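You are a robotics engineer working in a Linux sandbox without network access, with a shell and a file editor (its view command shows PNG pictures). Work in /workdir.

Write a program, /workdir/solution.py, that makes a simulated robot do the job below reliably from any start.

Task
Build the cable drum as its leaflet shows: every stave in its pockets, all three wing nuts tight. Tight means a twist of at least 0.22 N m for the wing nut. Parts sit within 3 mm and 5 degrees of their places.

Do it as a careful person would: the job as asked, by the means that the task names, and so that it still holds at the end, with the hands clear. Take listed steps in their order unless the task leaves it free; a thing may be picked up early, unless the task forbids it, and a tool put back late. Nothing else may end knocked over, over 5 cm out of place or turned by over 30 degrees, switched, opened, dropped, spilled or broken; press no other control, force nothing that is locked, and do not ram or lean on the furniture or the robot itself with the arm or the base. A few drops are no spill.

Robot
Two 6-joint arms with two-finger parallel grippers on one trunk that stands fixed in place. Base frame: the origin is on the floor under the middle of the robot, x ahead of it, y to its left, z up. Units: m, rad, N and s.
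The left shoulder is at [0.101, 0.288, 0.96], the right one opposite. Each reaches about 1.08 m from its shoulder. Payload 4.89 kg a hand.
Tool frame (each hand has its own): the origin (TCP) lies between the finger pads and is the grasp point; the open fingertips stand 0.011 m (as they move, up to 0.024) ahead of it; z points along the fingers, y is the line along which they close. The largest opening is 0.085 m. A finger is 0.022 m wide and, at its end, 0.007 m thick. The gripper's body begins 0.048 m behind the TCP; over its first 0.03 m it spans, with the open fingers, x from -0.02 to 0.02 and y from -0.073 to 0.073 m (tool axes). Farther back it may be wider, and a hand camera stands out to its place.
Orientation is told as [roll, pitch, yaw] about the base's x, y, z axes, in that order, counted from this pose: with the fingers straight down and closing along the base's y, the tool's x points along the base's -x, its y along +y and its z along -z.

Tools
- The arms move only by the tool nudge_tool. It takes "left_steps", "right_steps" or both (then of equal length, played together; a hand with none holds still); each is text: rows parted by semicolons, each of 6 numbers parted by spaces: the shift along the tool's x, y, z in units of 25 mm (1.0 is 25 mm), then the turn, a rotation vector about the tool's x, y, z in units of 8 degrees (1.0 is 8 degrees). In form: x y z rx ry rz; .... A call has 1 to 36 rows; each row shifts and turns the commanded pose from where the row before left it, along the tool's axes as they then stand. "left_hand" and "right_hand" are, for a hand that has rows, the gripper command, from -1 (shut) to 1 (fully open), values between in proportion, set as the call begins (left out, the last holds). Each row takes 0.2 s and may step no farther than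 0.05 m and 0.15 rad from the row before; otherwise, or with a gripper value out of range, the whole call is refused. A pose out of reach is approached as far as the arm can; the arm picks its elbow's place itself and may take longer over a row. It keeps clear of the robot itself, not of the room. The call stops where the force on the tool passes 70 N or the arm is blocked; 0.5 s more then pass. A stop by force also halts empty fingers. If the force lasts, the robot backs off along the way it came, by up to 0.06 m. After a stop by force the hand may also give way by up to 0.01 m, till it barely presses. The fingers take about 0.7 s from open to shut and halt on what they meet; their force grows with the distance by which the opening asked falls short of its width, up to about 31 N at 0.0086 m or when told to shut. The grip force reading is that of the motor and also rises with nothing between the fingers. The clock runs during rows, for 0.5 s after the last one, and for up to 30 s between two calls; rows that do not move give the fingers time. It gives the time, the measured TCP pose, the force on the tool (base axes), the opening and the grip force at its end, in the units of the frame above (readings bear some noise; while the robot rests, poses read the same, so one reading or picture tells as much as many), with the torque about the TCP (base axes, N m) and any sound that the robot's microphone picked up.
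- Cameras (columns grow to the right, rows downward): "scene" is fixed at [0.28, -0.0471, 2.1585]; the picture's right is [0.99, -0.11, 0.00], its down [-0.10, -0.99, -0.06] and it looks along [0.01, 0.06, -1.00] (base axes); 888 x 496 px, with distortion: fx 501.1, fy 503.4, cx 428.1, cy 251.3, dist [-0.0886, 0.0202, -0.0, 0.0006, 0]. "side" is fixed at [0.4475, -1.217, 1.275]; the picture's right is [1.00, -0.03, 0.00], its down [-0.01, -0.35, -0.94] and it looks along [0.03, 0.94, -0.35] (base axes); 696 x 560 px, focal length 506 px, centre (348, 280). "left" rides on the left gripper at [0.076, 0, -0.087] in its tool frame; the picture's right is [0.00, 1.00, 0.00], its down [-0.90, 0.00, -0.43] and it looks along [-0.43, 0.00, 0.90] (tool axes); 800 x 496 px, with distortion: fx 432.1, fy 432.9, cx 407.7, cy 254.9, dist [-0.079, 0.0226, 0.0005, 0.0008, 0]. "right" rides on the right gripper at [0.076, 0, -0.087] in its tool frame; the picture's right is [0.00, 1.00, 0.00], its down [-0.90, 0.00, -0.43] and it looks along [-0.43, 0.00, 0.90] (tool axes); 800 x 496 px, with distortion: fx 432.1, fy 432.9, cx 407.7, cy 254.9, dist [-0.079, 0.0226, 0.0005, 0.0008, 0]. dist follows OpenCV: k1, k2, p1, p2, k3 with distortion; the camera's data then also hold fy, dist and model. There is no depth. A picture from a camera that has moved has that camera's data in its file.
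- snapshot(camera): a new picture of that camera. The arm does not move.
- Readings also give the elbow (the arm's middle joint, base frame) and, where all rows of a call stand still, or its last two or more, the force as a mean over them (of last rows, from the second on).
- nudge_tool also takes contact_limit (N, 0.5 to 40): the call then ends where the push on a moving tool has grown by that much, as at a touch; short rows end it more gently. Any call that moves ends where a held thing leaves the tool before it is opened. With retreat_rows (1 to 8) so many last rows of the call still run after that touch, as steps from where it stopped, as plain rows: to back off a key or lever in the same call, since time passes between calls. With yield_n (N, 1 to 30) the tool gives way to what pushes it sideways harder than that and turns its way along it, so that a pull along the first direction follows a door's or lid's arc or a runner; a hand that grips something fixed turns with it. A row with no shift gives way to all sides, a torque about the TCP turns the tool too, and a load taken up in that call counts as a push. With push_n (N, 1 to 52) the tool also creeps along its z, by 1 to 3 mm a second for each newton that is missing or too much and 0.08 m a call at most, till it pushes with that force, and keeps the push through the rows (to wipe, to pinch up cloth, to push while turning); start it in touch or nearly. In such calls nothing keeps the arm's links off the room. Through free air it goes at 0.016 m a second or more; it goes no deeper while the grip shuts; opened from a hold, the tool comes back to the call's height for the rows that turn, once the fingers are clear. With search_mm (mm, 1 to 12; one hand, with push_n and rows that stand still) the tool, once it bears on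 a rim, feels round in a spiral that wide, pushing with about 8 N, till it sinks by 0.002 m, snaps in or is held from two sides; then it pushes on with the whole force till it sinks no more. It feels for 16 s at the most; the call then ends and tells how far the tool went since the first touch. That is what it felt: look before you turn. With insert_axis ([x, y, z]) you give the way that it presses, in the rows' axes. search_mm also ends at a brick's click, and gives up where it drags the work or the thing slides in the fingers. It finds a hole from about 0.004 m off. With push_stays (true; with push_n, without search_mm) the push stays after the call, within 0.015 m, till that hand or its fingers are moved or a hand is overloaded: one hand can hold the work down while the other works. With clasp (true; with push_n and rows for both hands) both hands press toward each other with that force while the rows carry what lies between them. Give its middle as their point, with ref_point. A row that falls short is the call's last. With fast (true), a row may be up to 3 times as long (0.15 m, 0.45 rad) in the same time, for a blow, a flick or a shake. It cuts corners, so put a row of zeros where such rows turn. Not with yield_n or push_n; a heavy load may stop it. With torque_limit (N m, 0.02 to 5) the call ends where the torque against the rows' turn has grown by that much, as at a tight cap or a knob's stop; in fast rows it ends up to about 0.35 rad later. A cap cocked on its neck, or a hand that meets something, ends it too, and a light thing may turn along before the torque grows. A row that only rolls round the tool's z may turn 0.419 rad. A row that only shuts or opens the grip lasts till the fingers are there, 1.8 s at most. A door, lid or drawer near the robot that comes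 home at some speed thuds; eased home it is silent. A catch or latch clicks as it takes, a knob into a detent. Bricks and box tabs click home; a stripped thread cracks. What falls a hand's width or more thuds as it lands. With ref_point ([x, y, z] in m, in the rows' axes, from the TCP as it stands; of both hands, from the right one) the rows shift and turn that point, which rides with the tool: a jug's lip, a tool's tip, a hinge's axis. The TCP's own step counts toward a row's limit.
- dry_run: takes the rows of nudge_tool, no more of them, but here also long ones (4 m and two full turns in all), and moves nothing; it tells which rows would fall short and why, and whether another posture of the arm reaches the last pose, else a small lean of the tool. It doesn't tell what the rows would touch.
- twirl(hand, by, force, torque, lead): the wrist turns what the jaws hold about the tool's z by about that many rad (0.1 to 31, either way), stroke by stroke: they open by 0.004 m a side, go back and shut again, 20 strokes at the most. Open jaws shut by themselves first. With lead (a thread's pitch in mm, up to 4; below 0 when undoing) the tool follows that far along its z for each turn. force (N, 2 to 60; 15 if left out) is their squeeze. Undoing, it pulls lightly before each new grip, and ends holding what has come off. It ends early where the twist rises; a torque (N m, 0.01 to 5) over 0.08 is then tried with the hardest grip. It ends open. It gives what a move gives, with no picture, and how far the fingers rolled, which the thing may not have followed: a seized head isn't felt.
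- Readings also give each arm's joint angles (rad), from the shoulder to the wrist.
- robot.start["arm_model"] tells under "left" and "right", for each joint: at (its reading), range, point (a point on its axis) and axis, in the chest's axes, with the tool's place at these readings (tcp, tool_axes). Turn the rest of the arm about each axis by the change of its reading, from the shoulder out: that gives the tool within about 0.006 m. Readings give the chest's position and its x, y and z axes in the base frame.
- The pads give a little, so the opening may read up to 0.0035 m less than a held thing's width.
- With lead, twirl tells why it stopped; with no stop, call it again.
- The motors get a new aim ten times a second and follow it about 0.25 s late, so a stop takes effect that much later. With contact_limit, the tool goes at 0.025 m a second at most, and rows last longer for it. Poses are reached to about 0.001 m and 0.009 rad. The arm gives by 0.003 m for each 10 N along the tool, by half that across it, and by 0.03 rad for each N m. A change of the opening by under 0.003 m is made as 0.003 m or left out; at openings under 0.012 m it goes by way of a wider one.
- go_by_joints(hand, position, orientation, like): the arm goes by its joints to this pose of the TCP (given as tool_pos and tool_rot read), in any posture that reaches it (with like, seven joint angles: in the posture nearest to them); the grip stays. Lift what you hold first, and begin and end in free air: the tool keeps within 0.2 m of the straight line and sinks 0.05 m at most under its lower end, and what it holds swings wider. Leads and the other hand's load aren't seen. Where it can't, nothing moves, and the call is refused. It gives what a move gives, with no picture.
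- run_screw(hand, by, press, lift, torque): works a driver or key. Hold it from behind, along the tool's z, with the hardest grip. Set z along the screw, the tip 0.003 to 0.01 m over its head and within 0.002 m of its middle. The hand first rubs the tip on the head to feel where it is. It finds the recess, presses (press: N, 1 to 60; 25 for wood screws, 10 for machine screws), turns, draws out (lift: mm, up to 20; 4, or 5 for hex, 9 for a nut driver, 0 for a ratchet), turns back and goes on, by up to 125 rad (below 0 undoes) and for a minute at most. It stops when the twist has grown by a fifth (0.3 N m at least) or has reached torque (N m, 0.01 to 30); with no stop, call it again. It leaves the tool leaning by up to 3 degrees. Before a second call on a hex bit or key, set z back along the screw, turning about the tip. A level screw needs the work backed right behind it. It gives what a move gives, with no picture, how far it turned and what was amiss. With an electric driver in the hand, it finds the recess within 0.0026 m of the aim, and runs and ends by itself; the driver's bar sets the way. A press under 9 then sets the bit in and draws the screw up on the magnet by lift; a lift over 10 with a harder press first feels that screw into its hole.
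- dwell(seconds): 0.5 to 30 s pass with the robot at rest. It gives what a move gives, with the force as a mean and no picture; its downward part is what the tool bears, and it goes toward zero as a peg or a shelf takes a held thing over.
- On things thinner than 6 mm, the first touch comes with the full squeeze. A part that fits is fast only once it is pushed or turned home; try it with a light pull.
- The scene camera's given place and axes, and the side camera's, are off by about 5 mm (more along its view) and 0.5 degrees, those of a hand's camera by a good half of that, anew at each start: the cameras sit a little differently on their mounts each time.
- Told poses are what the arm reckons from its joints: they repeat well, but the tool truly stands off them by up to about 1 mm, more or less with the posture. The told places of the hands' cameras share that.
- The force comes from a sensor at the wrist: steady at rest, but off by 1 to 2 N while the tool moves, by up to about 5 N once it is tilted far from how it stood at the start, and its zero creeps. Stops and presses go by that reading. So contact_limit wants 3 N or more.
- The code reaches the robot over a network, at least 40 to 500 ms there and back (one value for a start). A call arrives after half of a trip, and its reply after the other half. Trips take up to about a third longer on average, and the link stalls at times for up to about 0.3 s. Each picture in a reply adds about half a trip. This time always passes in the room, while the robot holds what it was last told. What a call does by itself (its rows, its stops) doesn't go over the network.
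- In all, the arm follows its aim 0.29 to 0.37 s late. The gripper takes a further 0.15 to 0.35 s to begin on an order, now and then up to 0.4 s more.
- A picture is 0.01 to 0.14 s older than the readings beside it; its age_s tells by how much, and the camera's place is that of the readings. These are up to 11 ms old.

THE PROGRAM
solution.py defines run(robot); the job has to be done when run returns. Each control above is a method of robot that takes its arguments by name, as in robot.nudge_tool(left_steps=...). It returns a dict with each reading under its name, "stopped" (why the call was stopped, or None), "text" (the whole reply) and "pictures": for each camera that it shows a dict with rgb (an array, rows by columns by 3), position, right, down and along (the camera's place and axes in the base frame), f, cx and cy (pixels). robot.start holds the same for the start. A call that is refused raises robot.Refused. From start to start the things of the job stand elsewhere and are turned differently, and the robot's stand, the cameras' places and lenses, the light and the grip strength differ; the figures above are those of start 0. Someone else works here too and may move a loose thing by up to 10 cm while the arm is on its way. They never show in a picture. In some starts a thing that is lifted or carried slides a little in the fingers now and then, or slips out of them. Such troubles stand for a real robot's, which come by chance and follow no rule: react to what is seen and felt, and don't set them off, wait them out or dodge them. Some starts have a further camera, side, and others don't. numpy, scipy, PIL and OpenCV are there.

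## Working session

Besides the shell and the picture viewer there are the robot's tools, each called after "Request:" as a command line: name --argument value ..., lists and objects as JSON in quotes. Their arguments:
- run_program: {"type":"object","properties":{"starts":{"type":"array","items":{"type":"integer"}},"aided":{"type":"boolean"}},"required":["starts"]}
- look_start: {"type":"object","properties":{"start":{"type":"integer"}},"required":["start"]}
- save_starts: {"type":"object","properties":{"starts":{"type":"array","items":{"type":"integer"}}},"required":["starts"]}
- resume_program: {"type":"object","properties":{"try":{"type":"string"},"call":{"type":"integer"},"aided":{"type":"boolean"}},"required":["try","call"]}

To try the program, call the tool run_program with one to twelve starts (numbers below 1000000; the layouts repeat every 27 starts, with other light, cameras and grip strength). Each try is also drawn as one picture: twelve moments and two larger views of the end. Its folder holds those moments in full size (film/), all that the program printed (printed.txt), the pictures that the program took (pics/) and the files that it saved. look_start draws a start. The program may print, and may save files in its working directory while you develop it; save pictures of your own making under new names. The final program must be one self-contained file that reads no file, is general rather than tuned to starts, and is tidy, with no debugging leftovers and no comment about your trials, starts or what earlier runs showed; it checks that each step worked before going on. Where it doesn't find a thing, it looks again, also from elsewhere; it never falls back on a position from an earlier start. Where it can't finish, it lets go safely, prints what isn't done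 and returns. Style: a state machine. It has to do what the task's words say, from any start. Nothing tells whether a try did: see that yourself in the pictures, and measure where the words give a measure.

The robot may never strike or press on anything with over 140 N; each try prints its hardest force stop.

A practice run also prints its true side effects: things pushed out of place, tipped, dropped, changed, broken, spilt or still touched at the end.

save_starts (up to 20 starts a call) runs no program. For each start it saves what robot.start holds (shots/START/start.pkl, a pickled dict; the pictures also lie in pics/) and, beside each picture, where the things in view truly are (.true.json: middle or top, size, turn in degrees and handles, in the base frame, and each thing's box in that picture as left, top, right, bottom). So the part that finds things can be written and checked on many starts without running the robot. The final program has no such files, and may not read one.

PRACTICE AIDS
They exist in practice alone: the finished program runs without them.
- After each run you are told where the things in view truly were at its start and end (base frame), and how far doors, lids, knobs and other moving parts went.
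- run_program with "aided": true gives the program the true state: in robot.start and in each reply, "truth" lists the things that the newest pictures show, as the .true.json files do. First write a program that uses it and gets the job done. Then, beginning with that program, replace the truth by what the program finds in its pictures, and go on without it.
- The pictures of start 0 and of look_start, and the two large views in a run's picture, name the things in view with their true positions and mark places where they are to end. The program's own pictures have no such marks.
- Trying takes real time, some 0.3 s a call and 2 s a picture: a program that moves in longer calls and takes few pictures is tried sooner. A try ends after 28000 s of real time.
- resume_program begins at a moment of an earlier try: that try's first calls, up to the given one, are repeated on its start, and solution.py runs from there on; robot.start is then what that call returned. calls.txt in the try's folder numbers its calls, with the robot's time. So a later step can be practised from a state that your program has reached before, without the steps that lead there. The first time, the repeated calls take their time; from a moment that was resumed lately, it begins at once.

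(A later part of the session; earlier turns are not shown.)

```bash
cd /workdir; cat src/c_bench.py src/d_world.py
```

```text
# ---------------------------------------------------------------- finding things on the bench
class Plan:
    """A grid laid over the bench."""

    def __init__(self, low, high, cell):
        self.low, self.cell = np.array(low[:2], float), cell
        self.xy = np.stack(np.meshgrid(*(np.arange(low[i], high[i], cell) for i in (0, 1)), indexing="ij"), -1)
        self.shape = self.xy.shape[:2]

    def points(self, z):
        return np.dstack([self.xy, np.full(self.shape, z)])

    def index(self, points):
        cells = np.round((np.asarray(points)[..., :2] - self.low) / self.cell).astype(int)
        return np.clip(cells[..., 0], 0, self.shape[0] - 1), np.clip(cells[..., 1], 0, self.shape[1] - 1)

    def offsets(self, reach):
        steps = np.arange(-int(reach / self.cell) - 1, int(reach / self.cell) + 2) * self.cell
        return np.stack(np.meshgrid(steps, steps, [0.0], indexing="ij"), -1)[:, :, 0]

    def mean(self, image, kernel):
        return cv2.filter2D(image, -1, kernel.astype(np.float32) / kernel.sum(), borderType=cv2.BORDER_CONSTANT)

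    def ring_mean(self, image, inner, outer):
        radius = apart(self.offsets(outer), ORIGIN)
        return self.mean(image, (radius >= inner) & (radius <= outer))

    def grown(self, image, by):
        return cv2.dilate(image, (apart(self.offsets(by), ORIGIN) <= by + 1e-6).astype(np.uint8))

    def room(self, mask):
        """For each cell of a mask, the distance to the nearest cell outside it."""
        return cv2.distanceTransform(mask.astype(np.uint8), cv2.DIST_L2, 5) * self.cell

    def peaks(self, score, least, spacing):
        score, found = score.copy(), []
        while score.max() > least and len(found) < 12:
            found.append(np.unravel_index(score.argmax(), self.shape))
            score[apart(self.xy, self.xy[found[-1]]) < spacing] = -np.inf
        return found

    def heights(self, solids):
        """The top of the highest solid over each cell; 0 where there is none."""
        tops = np.zeros(self.shape, np.float32)
        for corners in sorted(solids, key=lambda c: c[:, 2].max()):
            cells = np.round((corners[:, 1::-1] - self.low[::-1]) / self.cell * 8).astype(np.int32)
            cv2.fillConvexPoly(tops, cv2.convexHull(cells), float(corners[:, 2].max()), shift=3)
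        return tops


REACH_LOW, REACH_HIGH = (0.4, -0.75), (1.3, 0.85)
PLAN = Plan(REACH_LOW, REACH_HIGH, 0.002)
ROUGH = Plan(REACH_LOW, REACH_HIGH, 0.005)


class Part:
    def __init__(self, kind, pose):
        self.kind, self.pose = kind, pose

    @property
    def upright(self):
        return self.pose.lean < 0.3

    @property
    def middle(self):
        return self.pose(EZ * {"nut": NUT_H / 2, "washer": WASHER_T / 2}.get(self.kind, 0))

    @property
    def corners(self):
        return self.pose(np.concatenate(PIECES[self.kind]))


def solids_of(parts):
    return [part.pose(piece) for part in parts for piece in PIECES[part.kind]]


def find_flanges(views):
    """The wooden discs in view: a base with its bolts and a cover with its bush, at whatever height."""
    levels = np.arange(0.66, 0.94, 0.0125)
    scores = []
    for z in levels:
        warm, count = gather(views, ROUGH.points(z), "is_warm")
        wood = (2 * warm - 1) * (count > 0)
        scores.append(ROUGH.ring_mean(wood, FLANGE_R - 0.022, FLANGE_R - 0.003) - ROUGH.ring_mean(wood, FLANGE_R + 0.003, FLANGE_R + 0.022))
    found = {}
    for cell in ROUGH.peaks(np.max(scores, axis=0), 1.0, 0.2):
        guess = Pose([*ROUGH.xy[cell], levels[np.argmax([s[cell] for s in scores])]])
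        guess = best_guess(views, RIM, around(guess, (0, 0.012, 0.003), (1, 0.012, 0.003), (2, 0.024, 0.003)), 0.003, 60)
        disc = fit(views, RIM, guess, (0.01, 0.01, 0.01, 0, 0, 0))
        if disc.support > 0.45:
            bushed = share(views, disc.pose(ring(24) * (BUSH_R + BUSH_BORE) / 2 + EZ * BUSH_H), "is_warm") < 0.4
            found.setdefault("cover" if bushed else "base", (turn_of_cover if bushed else turn_of_base)(views, disc.pose))
    return found


def turn_of_cover(views, disc):
    holes = np.concatenate([b + np.r_[ring(12) * 0.003, ring(6) * 0.010] for b in BOLTS])
    turns = around(disc, (5, deg(60), deg(1)))
    return turns[share(views, [t(holes) for t in turns], "warm").argmin()]


def turn_of_base(views, disc):
    """The pockets give the turn up to a ninth; the bolts stand in every third gap."""
    guess = best_guess(views, POCKET_RING, around(disc, (5, deg(20), deg(1))), 0.002)
    base = fit(views, BASE, guess, (0.003, 0.003, 0.003, 0, 0, 0.03), (3, 2)).pose

    def bolts_seen(pose):
        axes = pose(np.concatenate([b + np.outer(np.linspace(0.01, BOLT_H - 0.004, 20), EZ) for b in BOLTS]))
        total = 0
        for view in views:
            aside = 2 * BOLT_R * unit(np.cross(axes - view.camera.p, EZ))
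            on, left, right = (view.sample(view.rgb, view.project(axes + s * aside)) for s in (0, 1, -1))
            ridge = np.minimum(np.linalg.norm(on - left, axis=1), np.linalg.norm(on - right, axis=1))
            total += np.minimum(ridge, 40) @ view.sample(view.shown, view.project(axes))
        return total

    return max((base.spun(deg(a)) for a in (0, 40, 80)), key=bolts_seen)


def find_rack(views, z):
    """The dark rack, with or without staves in it."""
    grey, mat, bare, _ = gather(views, ROUGH.points(z + RACK_H), "is_grey", "is_mat", "bare")
    dark = ((grey > 0.3) & (mat < 0.1) & (bare < 45)).astype(np.float32)
    guesses = []
    for yaw in np.arange(0, np.pi, deg(5)):
        beyond = (np.abs(ROUGH.offsets(0.16) @ rz(yaw))[..., :2] - RACK_HALF).max(-1)
        inside, border = beyond < 0, (beyond > 0) & (beyond < 0.02)
        score = np.minimum(2 * ROUGH.mean(dark, inside), 0.8) - 2 * ROUGH.mean(mat, inside) - 2 * ROUGH.mean(dark, border) + ROUGH.mean(mat, border)
        guesses.append((score.max(), Pose([*ROUGH.xy[np.unravel_index(score.argmax(), ROUGH.shape)], z], rz(yaw))))
    fits = []
    for score, guess in sorted(guesses, key=lambda g: -g[0])[:5]:
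        guess = best_guess(views, RACK, around(guess, (0, 0.018, 0.003), (1, 0.018, 0.003), (5, deg(4.5), deg(1.5))), 0.003, 10)
        staves = solids_of(Part("stave", guess @ slot) for slot in SLOTS)
        fits.append(fit([v.behind(staves) for v in views], RACK, guess, (0.005, 0.005, 0, 0, 0, 0.03)))
    best = max(fits, key=lambda f: f.count)
    if best.support < 0.25:
        return None
    guess = best_guess(views, RACKED, around(best.pose, (0, 0.012, 0.002), (1, 0.012, 0.002), (5, deg(3), deg(1))), 0.002, 40)
    return fit(views, RACKED, guess, ON_PLANE, (3, 2)).pose


def fit_nut(views, spot):
    """The nut near this spot of the bench, lying or standing, whichever suits the pictures better."""
    body = np.concatenate([0.75 * piece + 0.25 * piece.mean(0) for piece in PIECES["nut"]])
    views = sorted(views, key=lambda v: (gather([v], spot + ring(8) * 0.02)[0].sum() < 4, np.linalg.norm(v.camera.p - spot)))[:3]
    fits = []
    for attitude in (Pose([0, NUT_H / 2, NUT_R], rx(np.pi / 2)), Pose()):
        guesses = [g @ attitude for g in around(Pose(spot), (0, 0.006, 0.0015), (1, 0.006, 0.0015), (5, np.pi, deg(10)))]
        guess = guesses[share(views, [g(body) for g in guesses], "is_warm").argmax()]
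        each = [fit([view], NUT, guess, (0.004, 0.004, 0, 0, 0, 0.2), (5, 3, 2), Pose(spot)) for view in views]
        fits.append((sum(f.count * f.support for f in each), max(each, key=lambda f: f.count * f.support)))
    return max(fits, key=lambda f: f[0])[1]


def find_small_parts(views, table, z):
    """Washers and nuts that lie on the mat."""
    mat, grey, warm, count = gather(views, PLAN.points(z + WASHER_T), "is_mat", "is_grey", "is_warm")
    seen = ((count > 0) & (PLAN.room(table) > 0.006)).astype(np.float32)

    def ring_share(image, inner, outer):
        return PLAN.ring_mean(image * seen, inner, outer) / np.maximum(PLAN.ring_mean(seen, inner, outer), 0.4)

    parts = []
    score = (ring_share(grey, 0.0065, 0.0125) - ring_share(grey, 0.016, 0.02)) * (ring_share(mat, 0.016, 0.022) > 0.6)
    for cell in PLAN.peaks(score, 0.5, 0.025):
        found = max((fit([view], WASHER, Pose([*PLAN.xy[cell], z]), (0.004, 0.004, 0, 0, 0, 0)) for view in views),
                    key=lambda f: f.count * f.support)
        if found.support > 0.6 and found.count > 15:
            parts.append(Part("washer", found.pose))
    score = (ring_share(warm, 0, 0.017) - 2 * ring_share(warm, 0.024, 0.028)) * (ring_share(mat, 0.022, 0.028) > 0.5)
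    for cell in PLAN.peaks(score, 0.12, 0.035):
        weight = warm * seen * (apart(PLAN.xy, PLAN.xy[cell]) < 0.024)
        found = fit_nut(views, np.array([*np.tensordot(weight, PLAN.xy, 2) / weight.sum(), z]))
        if found.support > 0.55 and found.count > 12:
            parts.append(Part("nut", found.pose))
    return parts


# ---------------------------------------------------------------- what is known of the bench
class Bench:
    """Where the things are and how far the work has come."""

    def __init__(self):
        self.z, self.z_felt = None, False
        self.base = self.cover = self.rack = None
        self.loose = []                     # staves, washers and nuts that are not built in yet
        self.table = self.clutter = None    # maps: the bench top, and the heights of things unknown
        self.filled = set()                 # pockets with a stave
        self.covered = False
        self.washered, self.nutted, self.tight = set(), set(), set()    # bolts

    def pocket(self, index):
        return self.base.pose @ POCKETS[index]

    def on_bolt(self, index, height=0.0):
        """A pose on a bolt's axis, so high over the top flange."""
        return self.base.pose @ Pose(BOLTS[index] + EZ * (COVER_H + height))

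    def spare(self, *kinds):
        return [part for part in self.loose if part.kind in kinds]

    def seated(self):
        return [Part("stave", self.pocket(i)) for i in self.filled]

    def parts(self):
        built = [Part("washer", self.on_bolt(i)) for i in self.washered]
        built += [Part("nut", self.on_bolt(i, WASHER_T)) for i in self.nutted]
        return [p for p in (self.base, self.cover, self.rack) if p] + self.seated() + built + self.loose

    def height_for(self, hang=0.0):
        """How high the TCP travels, with so much hanging under it."""
        return self.z + FLANGE_T + BOLT_H + 0.015 + max(hang, 0.05)

    def update(self, views):
        """Take in a survey."""
        self.update_flanges(views)
        views = [v.behind(solids_of([self.base, self.cover] + self.seated())) for v in views]
        rack = find_rack(views, self.z)
        if rack is None:
            raise Trouble("the stave rack is not in sight")
        self.rack = Part("rack", rack)
        self.loose = [Part("stave", rack @ slot) for slot in SLOTS if stave_stands(views, rack @ slot)]
        views = [v.behind(solids_of([self.rack] + self.loose)) for v in views]
        mat = gather(views, PLAN.points(self.z), "is_mat")[0] > 0.45
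        self.update_table(mat)
        self.loose += find_small_parts(views, self.table, self.z)
        self.update_clutter(mat)

    def update_flanges(self, views):
        found = find_flanges(views)
        if "cover" not in found or not (self.covered or "base" in found):
            raise Trouble("a flange is not in sight")
        if self.covered:
            self.move_drum(found["cover"].raised(-COVER_H))
            return
        if not self.z_felt:
            self.z = found["base"].p[2] - FLANGE_T
        self.cover = Part("cover", fit(views, COVER, found["cover"], (0.003, 0.003, 0.003, 0, 0, 0.03), (3, 2)).pose)
        if self.filled:
            self.base.pose = Pose(found["base"].at_height(self.z + FLANGE_T).p, self.base.pose.R)
            self.refit_bolts(views)
        else:
            self.base = Part("base", found["base"].at_height(self.z + FLANGE_T))
            self.refit_base(views)

    def move_drum(self, pose):
        """Follow the drum to where it is seen, keeping the numbers of its bolts and pockets."""
        turn = wrap(pose.yaw - self.base.pose.yaw, deg(120))
        self.base.pose = Pose([*pose.p[:2], self.z + FLANGE_T], self.base.pose.R @ rz(turn))
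        if self.covered:
            self.cover.pose = self.base.pose.raised(COVER_H)

    def refit_base(self, views, hiding=()):
        bolts = [self.base.pose(piece) for piece in PIECES["base"][1:]]
        views = [v.behind(bolts + solids_of(self.seated() + list(hiding))) for v in views]
        found = fit(views, BASE, self.base.pose, ON_PLANE, (9, 5, 2))
        if found.support < 0.35 or found.count < 40:
            raise Trouble("the base flange is not where it was")
        self.move_drum(found.pose)

    def refit_bolts(self, views):
        """Follow the base by the tips of its bolts, which no stave hides."""
        guesses = around(self.base.pose, (0, 0.006, 0.001), (1, 0.006, 0.001), (5, deg(5), deg(1)))
        found = fit(views, BOLT_ENDS, best_guess(views, BOLT_ENDS, guesses, 0.001), ON_PLANE, (3, 2))
        if found.support < 0.35 or found.count < 20:
            raise Trouble("the bolts are not where they were")
        self.move_drum(found.pose)

    def footprints(self):
        return PLAN.grown(PLAN.heights(solids_of(self.parts())), 0.006) > 0

    def update_table(self, mat):
        _, labels = cv2.connectedComponents((PLAN.room(mat | self.footprints()) > 0.012).astype(np.uint8))
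        top = PLAN.grown((labels == labels[PLAN.index(self.base.middle)]).astype(np.uint8), 0.012)
        self.table = cv2.fillConvexPoly(np.zeros_like(top), cv2.convexHull(cv2.findNonZero(top)), 1) > 0

    def update_clutter(self, mat):
        """Whatever is on the bench and is neither mat nor a known part is taken to rise steeply from its edge."""
        strange = ~(mat | self.footprints())
        unknown = strange & (PLAN.room(self.table) > 0.01)
        unknown &= PLAN.grown((PLAN.room(unknown) > 0.005).astype(np.uint8), 0.008) > 0
        self.clutter = unknown * (self.z + np.minimum(0.01 + 2 * PLAN.room(strange), 0.28)).astype(np.float32)

    def refit(self, part, view):
        """Find a part that rests on the bench or in the rack again, close to where it was."""
        shape = {"stave": STAVE, "nut": NUT, "washer": WASHER, "cover": COVER}[part.kind]
        nearer = [p for p in self.loose if p is not part and apart(p.middle, view.camera.p) < apart(part.middle, view.camera.p)]
        views = [view.behind(solids_of(nearer))]
        frame = Pose(part.middle)
        guess = best_guess(views, shape, around(part.pose, (0, 0.007, 0.001), (1, 0.007, 0.001), frame=frame), 0.001)
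        found = track(views, shape, guess, ON_PLANE * (1, 1, 0, 0, 0, part.kind != "washer"), frame)
        if found.support < 0.45 or found.count < 10:
            raise Trouble(f"the {part.kind} is not where it was")
        return found.pose

    def find_bolt(self, index, view):
        """Where a bolt's axis meets the top flange, from a close picture of its end or of its washer."""
        shape = WASHER if index in self.washered else BOLT_END
        guess = best_guess([view], shape, around(self.on_bolt(index), (0, 0.004, 0.0005), (1, 0.004, 0.0005)), 0.0007)
        found = track([view], shape, guess, (0.002, 0.002, 0, 0, 0, 0))
        if found.support < 0.35:
            raise Trouble("the bolt is not where it was")
        return found.pose

    def find_nut(self, index, view):
        """The pose of the nut on a bolt."""
        guesses = around(self.on_bolt(index, WASHER_T + 0.003), (0, 0.002, 0.001), (1, 0.002, 0.001), (2, 0.004, 0.002))
        turns = [best_guess([view], NUT, [g.spun(a) for g in guesses], 0.001) for a in angles(36)[:18]]
        found = max((fit([view], NUT, t, (0.001, 0.001, 0.003, 0, 0, 0.1), (4,)) for t in turns), key=lambda f: f.count)
        found = track([view], NUT, found.pose, (0.001, 0.001, 0.002, 0, 0, 0.1))
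        if found.support < 0.5:
            raise Trouble("no nut is seen on the bolt")
        return found.pose

    def refit_drum(self, view):
        """Follow the closed drum by its top flange."""
        views = [view.behind(solids_of(p for p in self.parts() if p.kind in ("washer", "nut")))]
        found = fit(views, COVER, self.cover.pose, ON_PLANE * (1, 1, 0, 0, 0, 0.2), (9, 5, 2))
        if found.support < 0.35 or found.count < 15:
            raise Trouble("the top flange does not sit on the drum")
        self.move_drum(found.pose)


def stave_stands(views, pose):
    """A stave that is there leaves no line of sight through its upper end."""
    return share(views, pose(box((-0.015, 0, 0.015), (0,), (0.025, 0.035, 0.045))), "is_warm") > 0.85
```

```bash
cd /workdir; cat src/d_world.py | head -5; echo ......; cat src/e_plan.py src/f_arm.py
```

```text
# ---------------------------------------------------------------- what is known of the bench
class Bench:
    """Where the things are and how far the work has come."""
......


# ---------------------------------------------------------------- planning grasps and places
def skin(solids, spacing):
    """Points all over the faces of convex solids."""
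    points = []
    for corners in solids:
        for a, b, c in corners[ConvexHull(corners).simplices]:
            n = int(max(np.linalg.norm(b - a), np.linalg.norm(c - a)) / spacing) + 1
            points += [a + (b - a) * i / n + (c - a) * j / n for i in range(n + 1) for j in range(n + 1 - i)]
    points = np.array(points)
    return points[np.unique(np.round(points / spacing * 1.5), axis=0, return_index=True)[1]]


BODY_SKIN = skin(BODY, 0.01)
WRIST_SKIN = 0.065 * np.concatenate([ring(12) * np.cos(a) - EZ * np.sin(a) for a in deg([0, 25, 50, 80])])
MARGINS = (0.008, 0.004, 0.0015)
HOVER = 0.045
Grasp = namedtuple("Grasp", "tool width opening")
Transfer = namedtuple("Transfer", "side part grasp goal")


@functools.lru_cache(maxsize=None)
def finger_skin(opening):
    return skin(finger_solids(opening), 0.004)


def hover(side, pose):
    return drawn_in(side, pose.raised(HOVER))


class Terrain:
    """The heights that a hand has to stay above."""

    def __init__(self, bench, without=None, reserved=()):
        self.bench = bench
        self.things = np.maximum(bench.clutter, PLAN.heights(solids_of(p for p in bench.parts() if p is not without) + list(reserved)))
        sides = PLAN.xy[bench.table][:, 1]
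        beside = (PLAN.xy[..., 1] > sides.max() + 0.13) | (PLAN.xy[..., 1] < sides.min() - 0.13)
        ground = np.where(beside, 2.0, bench.z * PLAN.grown(bench.table.astype(np.uint8), 0.01))
        self.tops = {m: np.maximum(ground, PLAN.grown(self.things, m) + m) for m in MARGINS}

    def clears(self, side, pose, opening, margin):
        wrists = (posture(side, pose).wrists[:, None] + WRIST_SKIN).reshape(-1, 3)
        points = np.r_[pose(finger_skin(round(opening, 3))), pose(BODY_SKIN) - EZ * 0.01, wrists]
        return (points[:, 2] > self.tops[margin][PLAN.index(points)] - 0.0015).all()

    def admits(self, side, pose, opening, margin):
        """Whether the hand can come down to this pose and leave it again."""
        if not reachable(side, pose):
            return False
        low, high = hover(side, pose), drawn_in(side, pose.at_height(max(pose.p[2] + HOVER, self.bench.height_for())))
        way = [pose, low, high] + [low.moved((end.p - low.p) * t) for end in (pose, high) for t in (0.3, 0.6)]
        if apart(high.p, pose.p) < 1e-6:
            way = way[:1]
        return reachable(side, high) and all(self.clears(side, p, opening, margin) for p in way)

    def spots(self, side, near, radius):
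        """Free places on the mat within easy reach, the best first."""
        low = PLAN.room((self.things == 0) & self.bench.table)
        tall = PLAN.room(self.things < self.bench.z + 0.05)
        cost = apart(PLAN.xy, near) - 4 * np.minimum(low, radius + 0.04) - 2 * np.minimum(tall, 0.14)
        suits = (low > radius + 0.014) & (tall > 0.08) & (distance_from(side, PLAN.xy) < 0.82)
        return [np.array([*PLAN.xy[cell], self.bench.z]) for cell in PLAN.peaks(np.where(suits, 2 - cost, 0), 0, 0.04)]


def low_grasp(point, yaw, tilt, width, play=0.012):
    """Take a point between the pads so that their lowest corner is 7 mm under it."""
    inset = np.interp(abs(tilt), deg([0, 30, 45, 60]), [FINGER_HALF, 0.007, 0.00535, 0.00406])
    back = (0.007 - inset * np.sin(abs(tilt))) / np.cos(tilt)
    R = facing(yaw, tilt)
    return Grasp(Pose(point - R @ (np.sign(tilt) * (FINGER_HALF - inset), 0, fingertip(width) - back), R), width, width + play)


def fitting_grasps(part):
    """Grasps from above, in which an upright part can be built in."""
    if not part.upright:
        return []
    if part.kind == "stave":
        return [Grasp(part.pose @ Pose(EZ * STAVE_L / 2, facing(a, deg(t))), STAVE_T, 0.03) for t in (0, 7, -7, 14, -14) for a in angles(2)]
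    if part.kind == "nut":
        return [low_grasp(part.pose.p + EZ * 0.0115, part.pose.yaw + np.pi / 2 + a, 0, NUT_SPAN) for a in angles(2)]
    if part.kind == "cover":
        return [low_grasp(part.pose.p + EZ * 0.0095, a, 0, 2 * BUSH_R, 0.02) for a in deg([0, 30, -30])]
    return [low_grasp(part.pose.p + EZ * WASHER_T, a, 0, 2 * WASHER_R) for a in angles(12)]


def carrying_grasps(part, z):
    """Any grasps of a part on the mat, the safest first."""
    if part.kind == "washer":
        return [low_grasp(part.pose.p + EZ * WASHER_T, a, deg(t), 2 * WASHER_R) for t in (0, -15, -25, -35, -45, 20, -55) for a in angles(18)]
    point, yaw = part.pose(EZ * NUT_WIDEST), part.pose.yaw + np.pi / 2
    if not part.upright:
        point[2] = z + NUT_R
    grasps = [low_grasp(point, yaw + a, deg(t), NUT_SPAN) for t in (0, -50, -60, 30, 40, -15, 15, -30, -40) for a in angles(2)]
    grasps += [g._replace(tool=g.tool @ Pose(EX * shift), opening=NUT_SPAN + 0.007) for g in grasps[:2] for shift in (0, 0.006, -0.006)]
    if not part.upright:
        point = np.array([*part.middle[:2], z + NUT_R])
        grasps += [low_grasp(point, part.pose.yaw + a, deg(t), NUT_H) for t in (0, -20, 20, -40) for a in angles(2)]
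    return grasps


def plan_pick(bench, parts, arms):
    """The best of these parts to build in as it stands, with hand and grasp; None if there is none."""
    for margin in MARGINS[:2]:
        for part in parts:
            terrain = Terrain(bench, part)
            for side in sides_by_distance(part.middle):
                grasps = sorted(fitting_grasps(part), key=lambda g: 100 * g.tool.lean + abs(posture(side, g.tool).roll - arms[side].roll))
                for grasp in grasps:
                    if terrain.admits(side, grasp.tool, grasp.opening, margin):
                        return Transfer(side, part, grasp, None)
    return None


def plan_staging(bench, part, reserved=()):
    """How to bring a part to a free spot: standing it up if that can be done in one go, else as it lies."""
    terrain, ahead = Terrain(bench, part), Terrain(bench, part, reserved)
    spots = {side: ahead.spots(side, part.middle, 0.02) for side in MIRROR}

    def rights(side, part, grasp, margin):
        turned = part.pose.inv() @ grasp.tool
        return turned.R[2, 2] < -0.45 and turned.R[2, 0] > -0.7

    def handy(side, part):
        """Whether the next step can be taken with the part in this pose."""
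        grasps = fitting_grasps(part) or [g for g in carrying_grasps(part, bench.z) if rights(side, part, g, 0)]
        return any(ahead.admits(side, g.tool, g.opening, MARGINS[0]) for g in grasps)

    for margin, stand_up in ((MARGINS[0], True), (MARGINS[1], True), (MARGINS[0], False), (MARGINS[1], False), (MARGINS[2], False)):
        for side in sides_by_distance(part.middle):
            for grasp in carrying_grasps(part, bench.z):
                if stand_up and not rights(side, part, grasp, margin) or not terrain.admits(side, grasp.tool, grasp.opening, margin):
                    continue
                held = grasp.tool.inv() @ part.pose
                attitude = Pose() if stand_up else part.pose.moved(-part.middle * LEVEL - EZ * bench.z)
                for spot in spots[side]:
                    goals = [Pose(spot, rz(a)) @ attitude for a in angles(16)]
                    for goal in sorted(goals, key=lambda g: awkwardness(side, g @ held.inv(), grasp.tool)):
                        if terrain.admits(side, goal @ held.inv(), grasp.opening, MARGINS[0]) and handy(side, Part(part.kind, goal)):
                            return Transfer(side, part, grasp, goal)
    return None


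def awkwardness(side, pose, before):
    q = posture(side, pose)
    return abs(q.roll - posture(side, before).roll) + 2 * abs(q.bend - np.pi / 2) + 2 * max(q.pitch, 0)


def building_site(bench):
    """Where to drag the base so that the hands reach all round it; None if it stands well."""
    others = np.maximum(bench.clutter, PLAN.heights(solids_of([bench.cover, bench.rack])))
    shortfall = np.max([distance_from(sides_by_distance(bench.rack.middle)[0], PLAN.xy) - 0.822,
                        *(distance_from(side, PLAN.xy) - 0.86 for side in MIRROR),
                        FLANGE_R - 0.006 - PLAN.room(bench.table), FLANGE_R + 0.006 - PLAN.room(others == 0)], axis=0)
    if shortfall[PLAN.index(bench.base.middle)] <= max(0, shortfall.min() + 0.006):
        return None
    cost = np.maximum(shortfall, -0.012) + 0.02 * apart(PLAN.xy, bench.base.middle) - 0.05 * PLAN.room(bench.table)
    return np.array([*PLAN.xy[np.unravel_index(cost.argmin(), PLAN.shape)], bench.base.middle[2]])


def drag_path(base, bolt, site):
    """The base's poses as it is dragged by a bolt: it slides along and turns after the bolt."""
    count = int(np.ceil(apart(base.p, site) / 0.014))
    step, poses = (site - base.p) / count, [base]
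    for _ in range(count):
        poses.append(poses[-1].moved(step).spun(np.cross(poses[-1].R @ bolt, step)[2] / 0.088 ** 2))
    return poses


def plan_drag(bench, site):
    """Hand, bolt and grasp with which to drag the base to the site."""
    base, terrain = bench.base.pose, Terrain(bench, bench.base)
    for tilt in deg([0, 15, 30]):
        for bolt in sorted(BOLTS, key=lambda b: apart(base(b), site))[:2]:
            for side in sides_by_distance(base(bolt)):
                yaws = sorted(angles(12), key=lambda a: abs(np.cos(a - heading(site - base.p))) + abs(wrap(a)) / 4)
                for yaw in yaws:
                    tool = Pose(base(bolt + EZ * (BOLT_H - 0.022)), facing(yaw, -tilt))
                    ends = [tool, tool.moved(drag_path(base, bolt, site)[-1](bolt) - base(bolt))]
                    if all(terrain.admits(side, end, 0.03, MARGINS[0]) for end in ends):
                        return side, bolt, tool.R
    raise Trouble("no hand can get at the base flange")


# ---------------------------------------------------------------- moving an arm
Load = namedtuple("Load", "part held width origin")     # held: the part's pose in the tool frame
IN_HAND = {"stave": (STAVE, (0.0015, 0.0003, 0.001, 0.003, 0.01, 0.005)),
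           "cover": (COVER, (0.001, 0.0005, 0.0005, 0.005, 0.01, 0.02)),
           "washer": (WASHER, (0.001, 0.0005, 0.0003, 0.005, 0.02, 0)),
           "nut": (NUT, (0.001, 0.0005, 0.0003, 0.005, 0.02, 0.03))}


class Arm:
    def __init__(self, robot, side, readings):
        self.robot, self.side, self.readings = robot, side, readings
        self.mount = self.balance = self.load = None

    def reading(self, name):
        return self.readings[f"{self.side}_{name}"]

    @property
    def pose(self):
        return Pose(self.reading("tool_pos"), Rotation.from_euler("xyz", self.reading("tool_rot")).as_matrix() @ DOWN)

    @property
    def roll(self):
        return posture(self.side, self.pose).roll

    @property
    def twist(self):
        """Torque against a clockwise roll."""
        return -self.pose.R[:, 2] @ self.reading("wrist_torque")

    @property
    def carried(self):
        return self.pose @ self.load.held

    def holds(self, width):
        return width - 0.004 < self.reading("width") < width + 0.002

    def aim(self, goal):
        """The tool pose that brings the load to this pose."""
        return goal @ self.load.held.inv()

    def line(self, start, goal, step):
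        """Poses along a straight line, with the wrist rolling the way that its range allows."""
        lean = swing(start.R[:, 2], goal.R[:, 2])
        roll = heading(((rot(lean) @ start.R).T @ goal.R)[:, 0])
        by_wrist = posture(self.side, goal).roll - posture(self.side, start).roll
        roll += 2 * np.pi * np.round((by_wrist - roll) / (2 * np.pi))
        count = int(np.ceil(max(1, np.linalg.norm(goal.p - start.p) / step, np.hypot(np.linalg.norm(lean), roll) / 0.14)))
        return [Pose(start.p + (goal.p - start.p) * t, rot(lean * t) @ start.R @ rz(roll * t))
                for t in np.arange(1, count + 1) / count]

    def play(self, poses, opening=None, **limits):
        """Send the poses as rows. True if one of the limits ended the move; any other stop is trouble."""
        hand = {} if opening is None else {self.side + "_hand": float(np.clip(2 * opening / OPEN - 1, -1, 1))}
        for first in range(0, len(poses), 36):
            batch = poses[first:first + 36]
            steps = [a.inv() @ b for a, b in zip([self.pose] + batch, batch)]
            rows = [np.r_[s.p / 0.025, Rotation.from_matrix(s.R).as_rotvec() / deg(8)] for s in steps]
            text = ";".join(" ".join(f"{v:.5f}" for v in row) for row in rows)
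            self.readings.update(self.robot.nudge_tool(**{self.side + "_steps": text}, **hand, **limits))
            if self.load and not self.holds(self.load.width):
                raise Trouble(f"the {self.load.part.kind} has slipped")
            if self.readings["stopped"] and not limits:
                raise Trouble(self.readings["stopped"])
            if self.readings["stopped"]:
                return True
        return False

    def move(self, goal, opening=None, step=0.04):
        self.play(self.line(self.pose, goal, step) + [goal], opening)

    def settle(self, goal, within=0.0004):
        """Go to a pose and correct the landing."""
        for _ in range(3):
            if apart(self.pose.p, goal.p) < within and abs(self.pose.p[2] - goal.p[2]) < 0.001 and self.pose.angle_to(goal) < 0.008:
                break
            self.move(goal)

    def travel(self, goal, height, opening=None):
        """Up to the height, across, and down to the goal."""
        up, over = (drawn_in(self.side, p.at_height(max(p.p[2], height))) for p in (self.pose, goal))
        way = [self.pose] + [up, up] * int(up.p[2] > self.pose.p[2] + 0.003)
        way += [drawn_in(self.side, p) for p in self.line(up, over, 0.04)]
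        way += [over] * int(over.p[2] > goal.p[2] + 0.003) + [goal, goal]
        self.play([p for a, b in zip(way, way[1:]) for p in self.line(a, b, 0.045)], opening)
        if np.linalg.norm(self.pose.p - goal.p) > 0.004 or self.pose.angle_to(goal) > 0.03:
            self.move(goal)
        if np.linalg.norm(self.pose.p - goal.p) > 0.004:
            raise Trouble(f"the {self.side} hand fell short")

    def feel(self, goal, force, step=0.003):
        """Go slowly; True if the tool touched something on the way."""
        return self.play(self.line(self.pose, goal, step) + [goal], contact_limit=force)

    def touch_down(self, goal, entry, force):
        """Lower the load from so high over this pose till it bears; gives how far above the pose that is."""
        aim = self.aim(goal)
        if self.pose.p[2] < aim.p[2] + entry - 0.002:
            self.move(self.pose.at_height(aim.p[2] + entry), step=0.01)
        self.settle(aim.raised(entry), 0.0005)
        self.feel(aim.raised(-0.006), force, 0.002 if entry < 0.005 else 0.003)
        return self.carried.p[2] - goal.p[2]

    def lower(self, goal):
        """Bring the open fingers down round a part."""
        if self.feel(goal, 6, 0.005):
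            if self.pose.p[2] > goal.p[2] + 0.0025:
                raise Trouble("the fingers met something on their way down")
            goal = goal.at_height(self.pose.p[2] + 0.0007)
        self.settle(goal, 0.0007)

    def grip(self, opening):
        self.play([self.pose], opening)

    def rise(self):
        """Straight up at first, then as the reach allows."""
        clear, end = self.pose.raised(0.018), hover(self.side, self.pose)
        self.play(self.line(self.pose, clear, 0.01) + self.line(clear, end, 0.02) + [end])

    def let_go(self, play=0.012):
        self.load = None
        self.grip(self.reading("width") + play)
        self.rise()

    def turn(self, angle, opening=None, **limits):
        """Set the fingers, then roll about the tool's axis."""
        count = int(np.ceil(abs(angle) / 0.41))
        return self.play([self.pose.spun(angle * k / count) for k in range(opening is None, count + 1)], opening, **limits)

    def shoot(self):
        return self.robot.snapshot(camera=self.side)["pictures"][self.side], self.pose, self.reading("width")

    def view(self, shot):
        picture, pose, width = shot
        return View(picture, pose, self.mount, width, self.balance)

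    def look(self):
        return self.view(self.shoot())

    def calibrate(self, pictures):
        self.mount, self.balance = find_mount(pictures), find_balance(pictures)
        if self.mount is None or self.balance is None:
            self.mount = None
            raise Trouble(f"the {self.side} camera could not be calibrated")

    def check_load(self, view):
        """See how the load sits between the fingers, in case it has slid."""
        shape, slack = IN_HAND[self.load.part.kind]
        pads = self.pose @ Pose(EZ * 0.015)
        found = track([view], shape, self.carried, slack, pads)
        if found.support < 0.7:
            slides = around(self.carried, (0, 0.006, 0.001), (2, 0.009, 0.0015), (4, deg(16), deg(2)), frame=pads)
            other = track([view], shape, best_guess([view], shape, slides, 0.0008), np.array(slack) * (2, 1, 4, 1, 4, 2), pads)
            found = other if other.support > found.support + 0.15 else found
        if found.support < 0.35:
            raise Trouble(f"the {self.load.part.kind} sits badly in the fingers")
        self.load = self.load._replace(held=self.pose.inv() @ found.pose)
```

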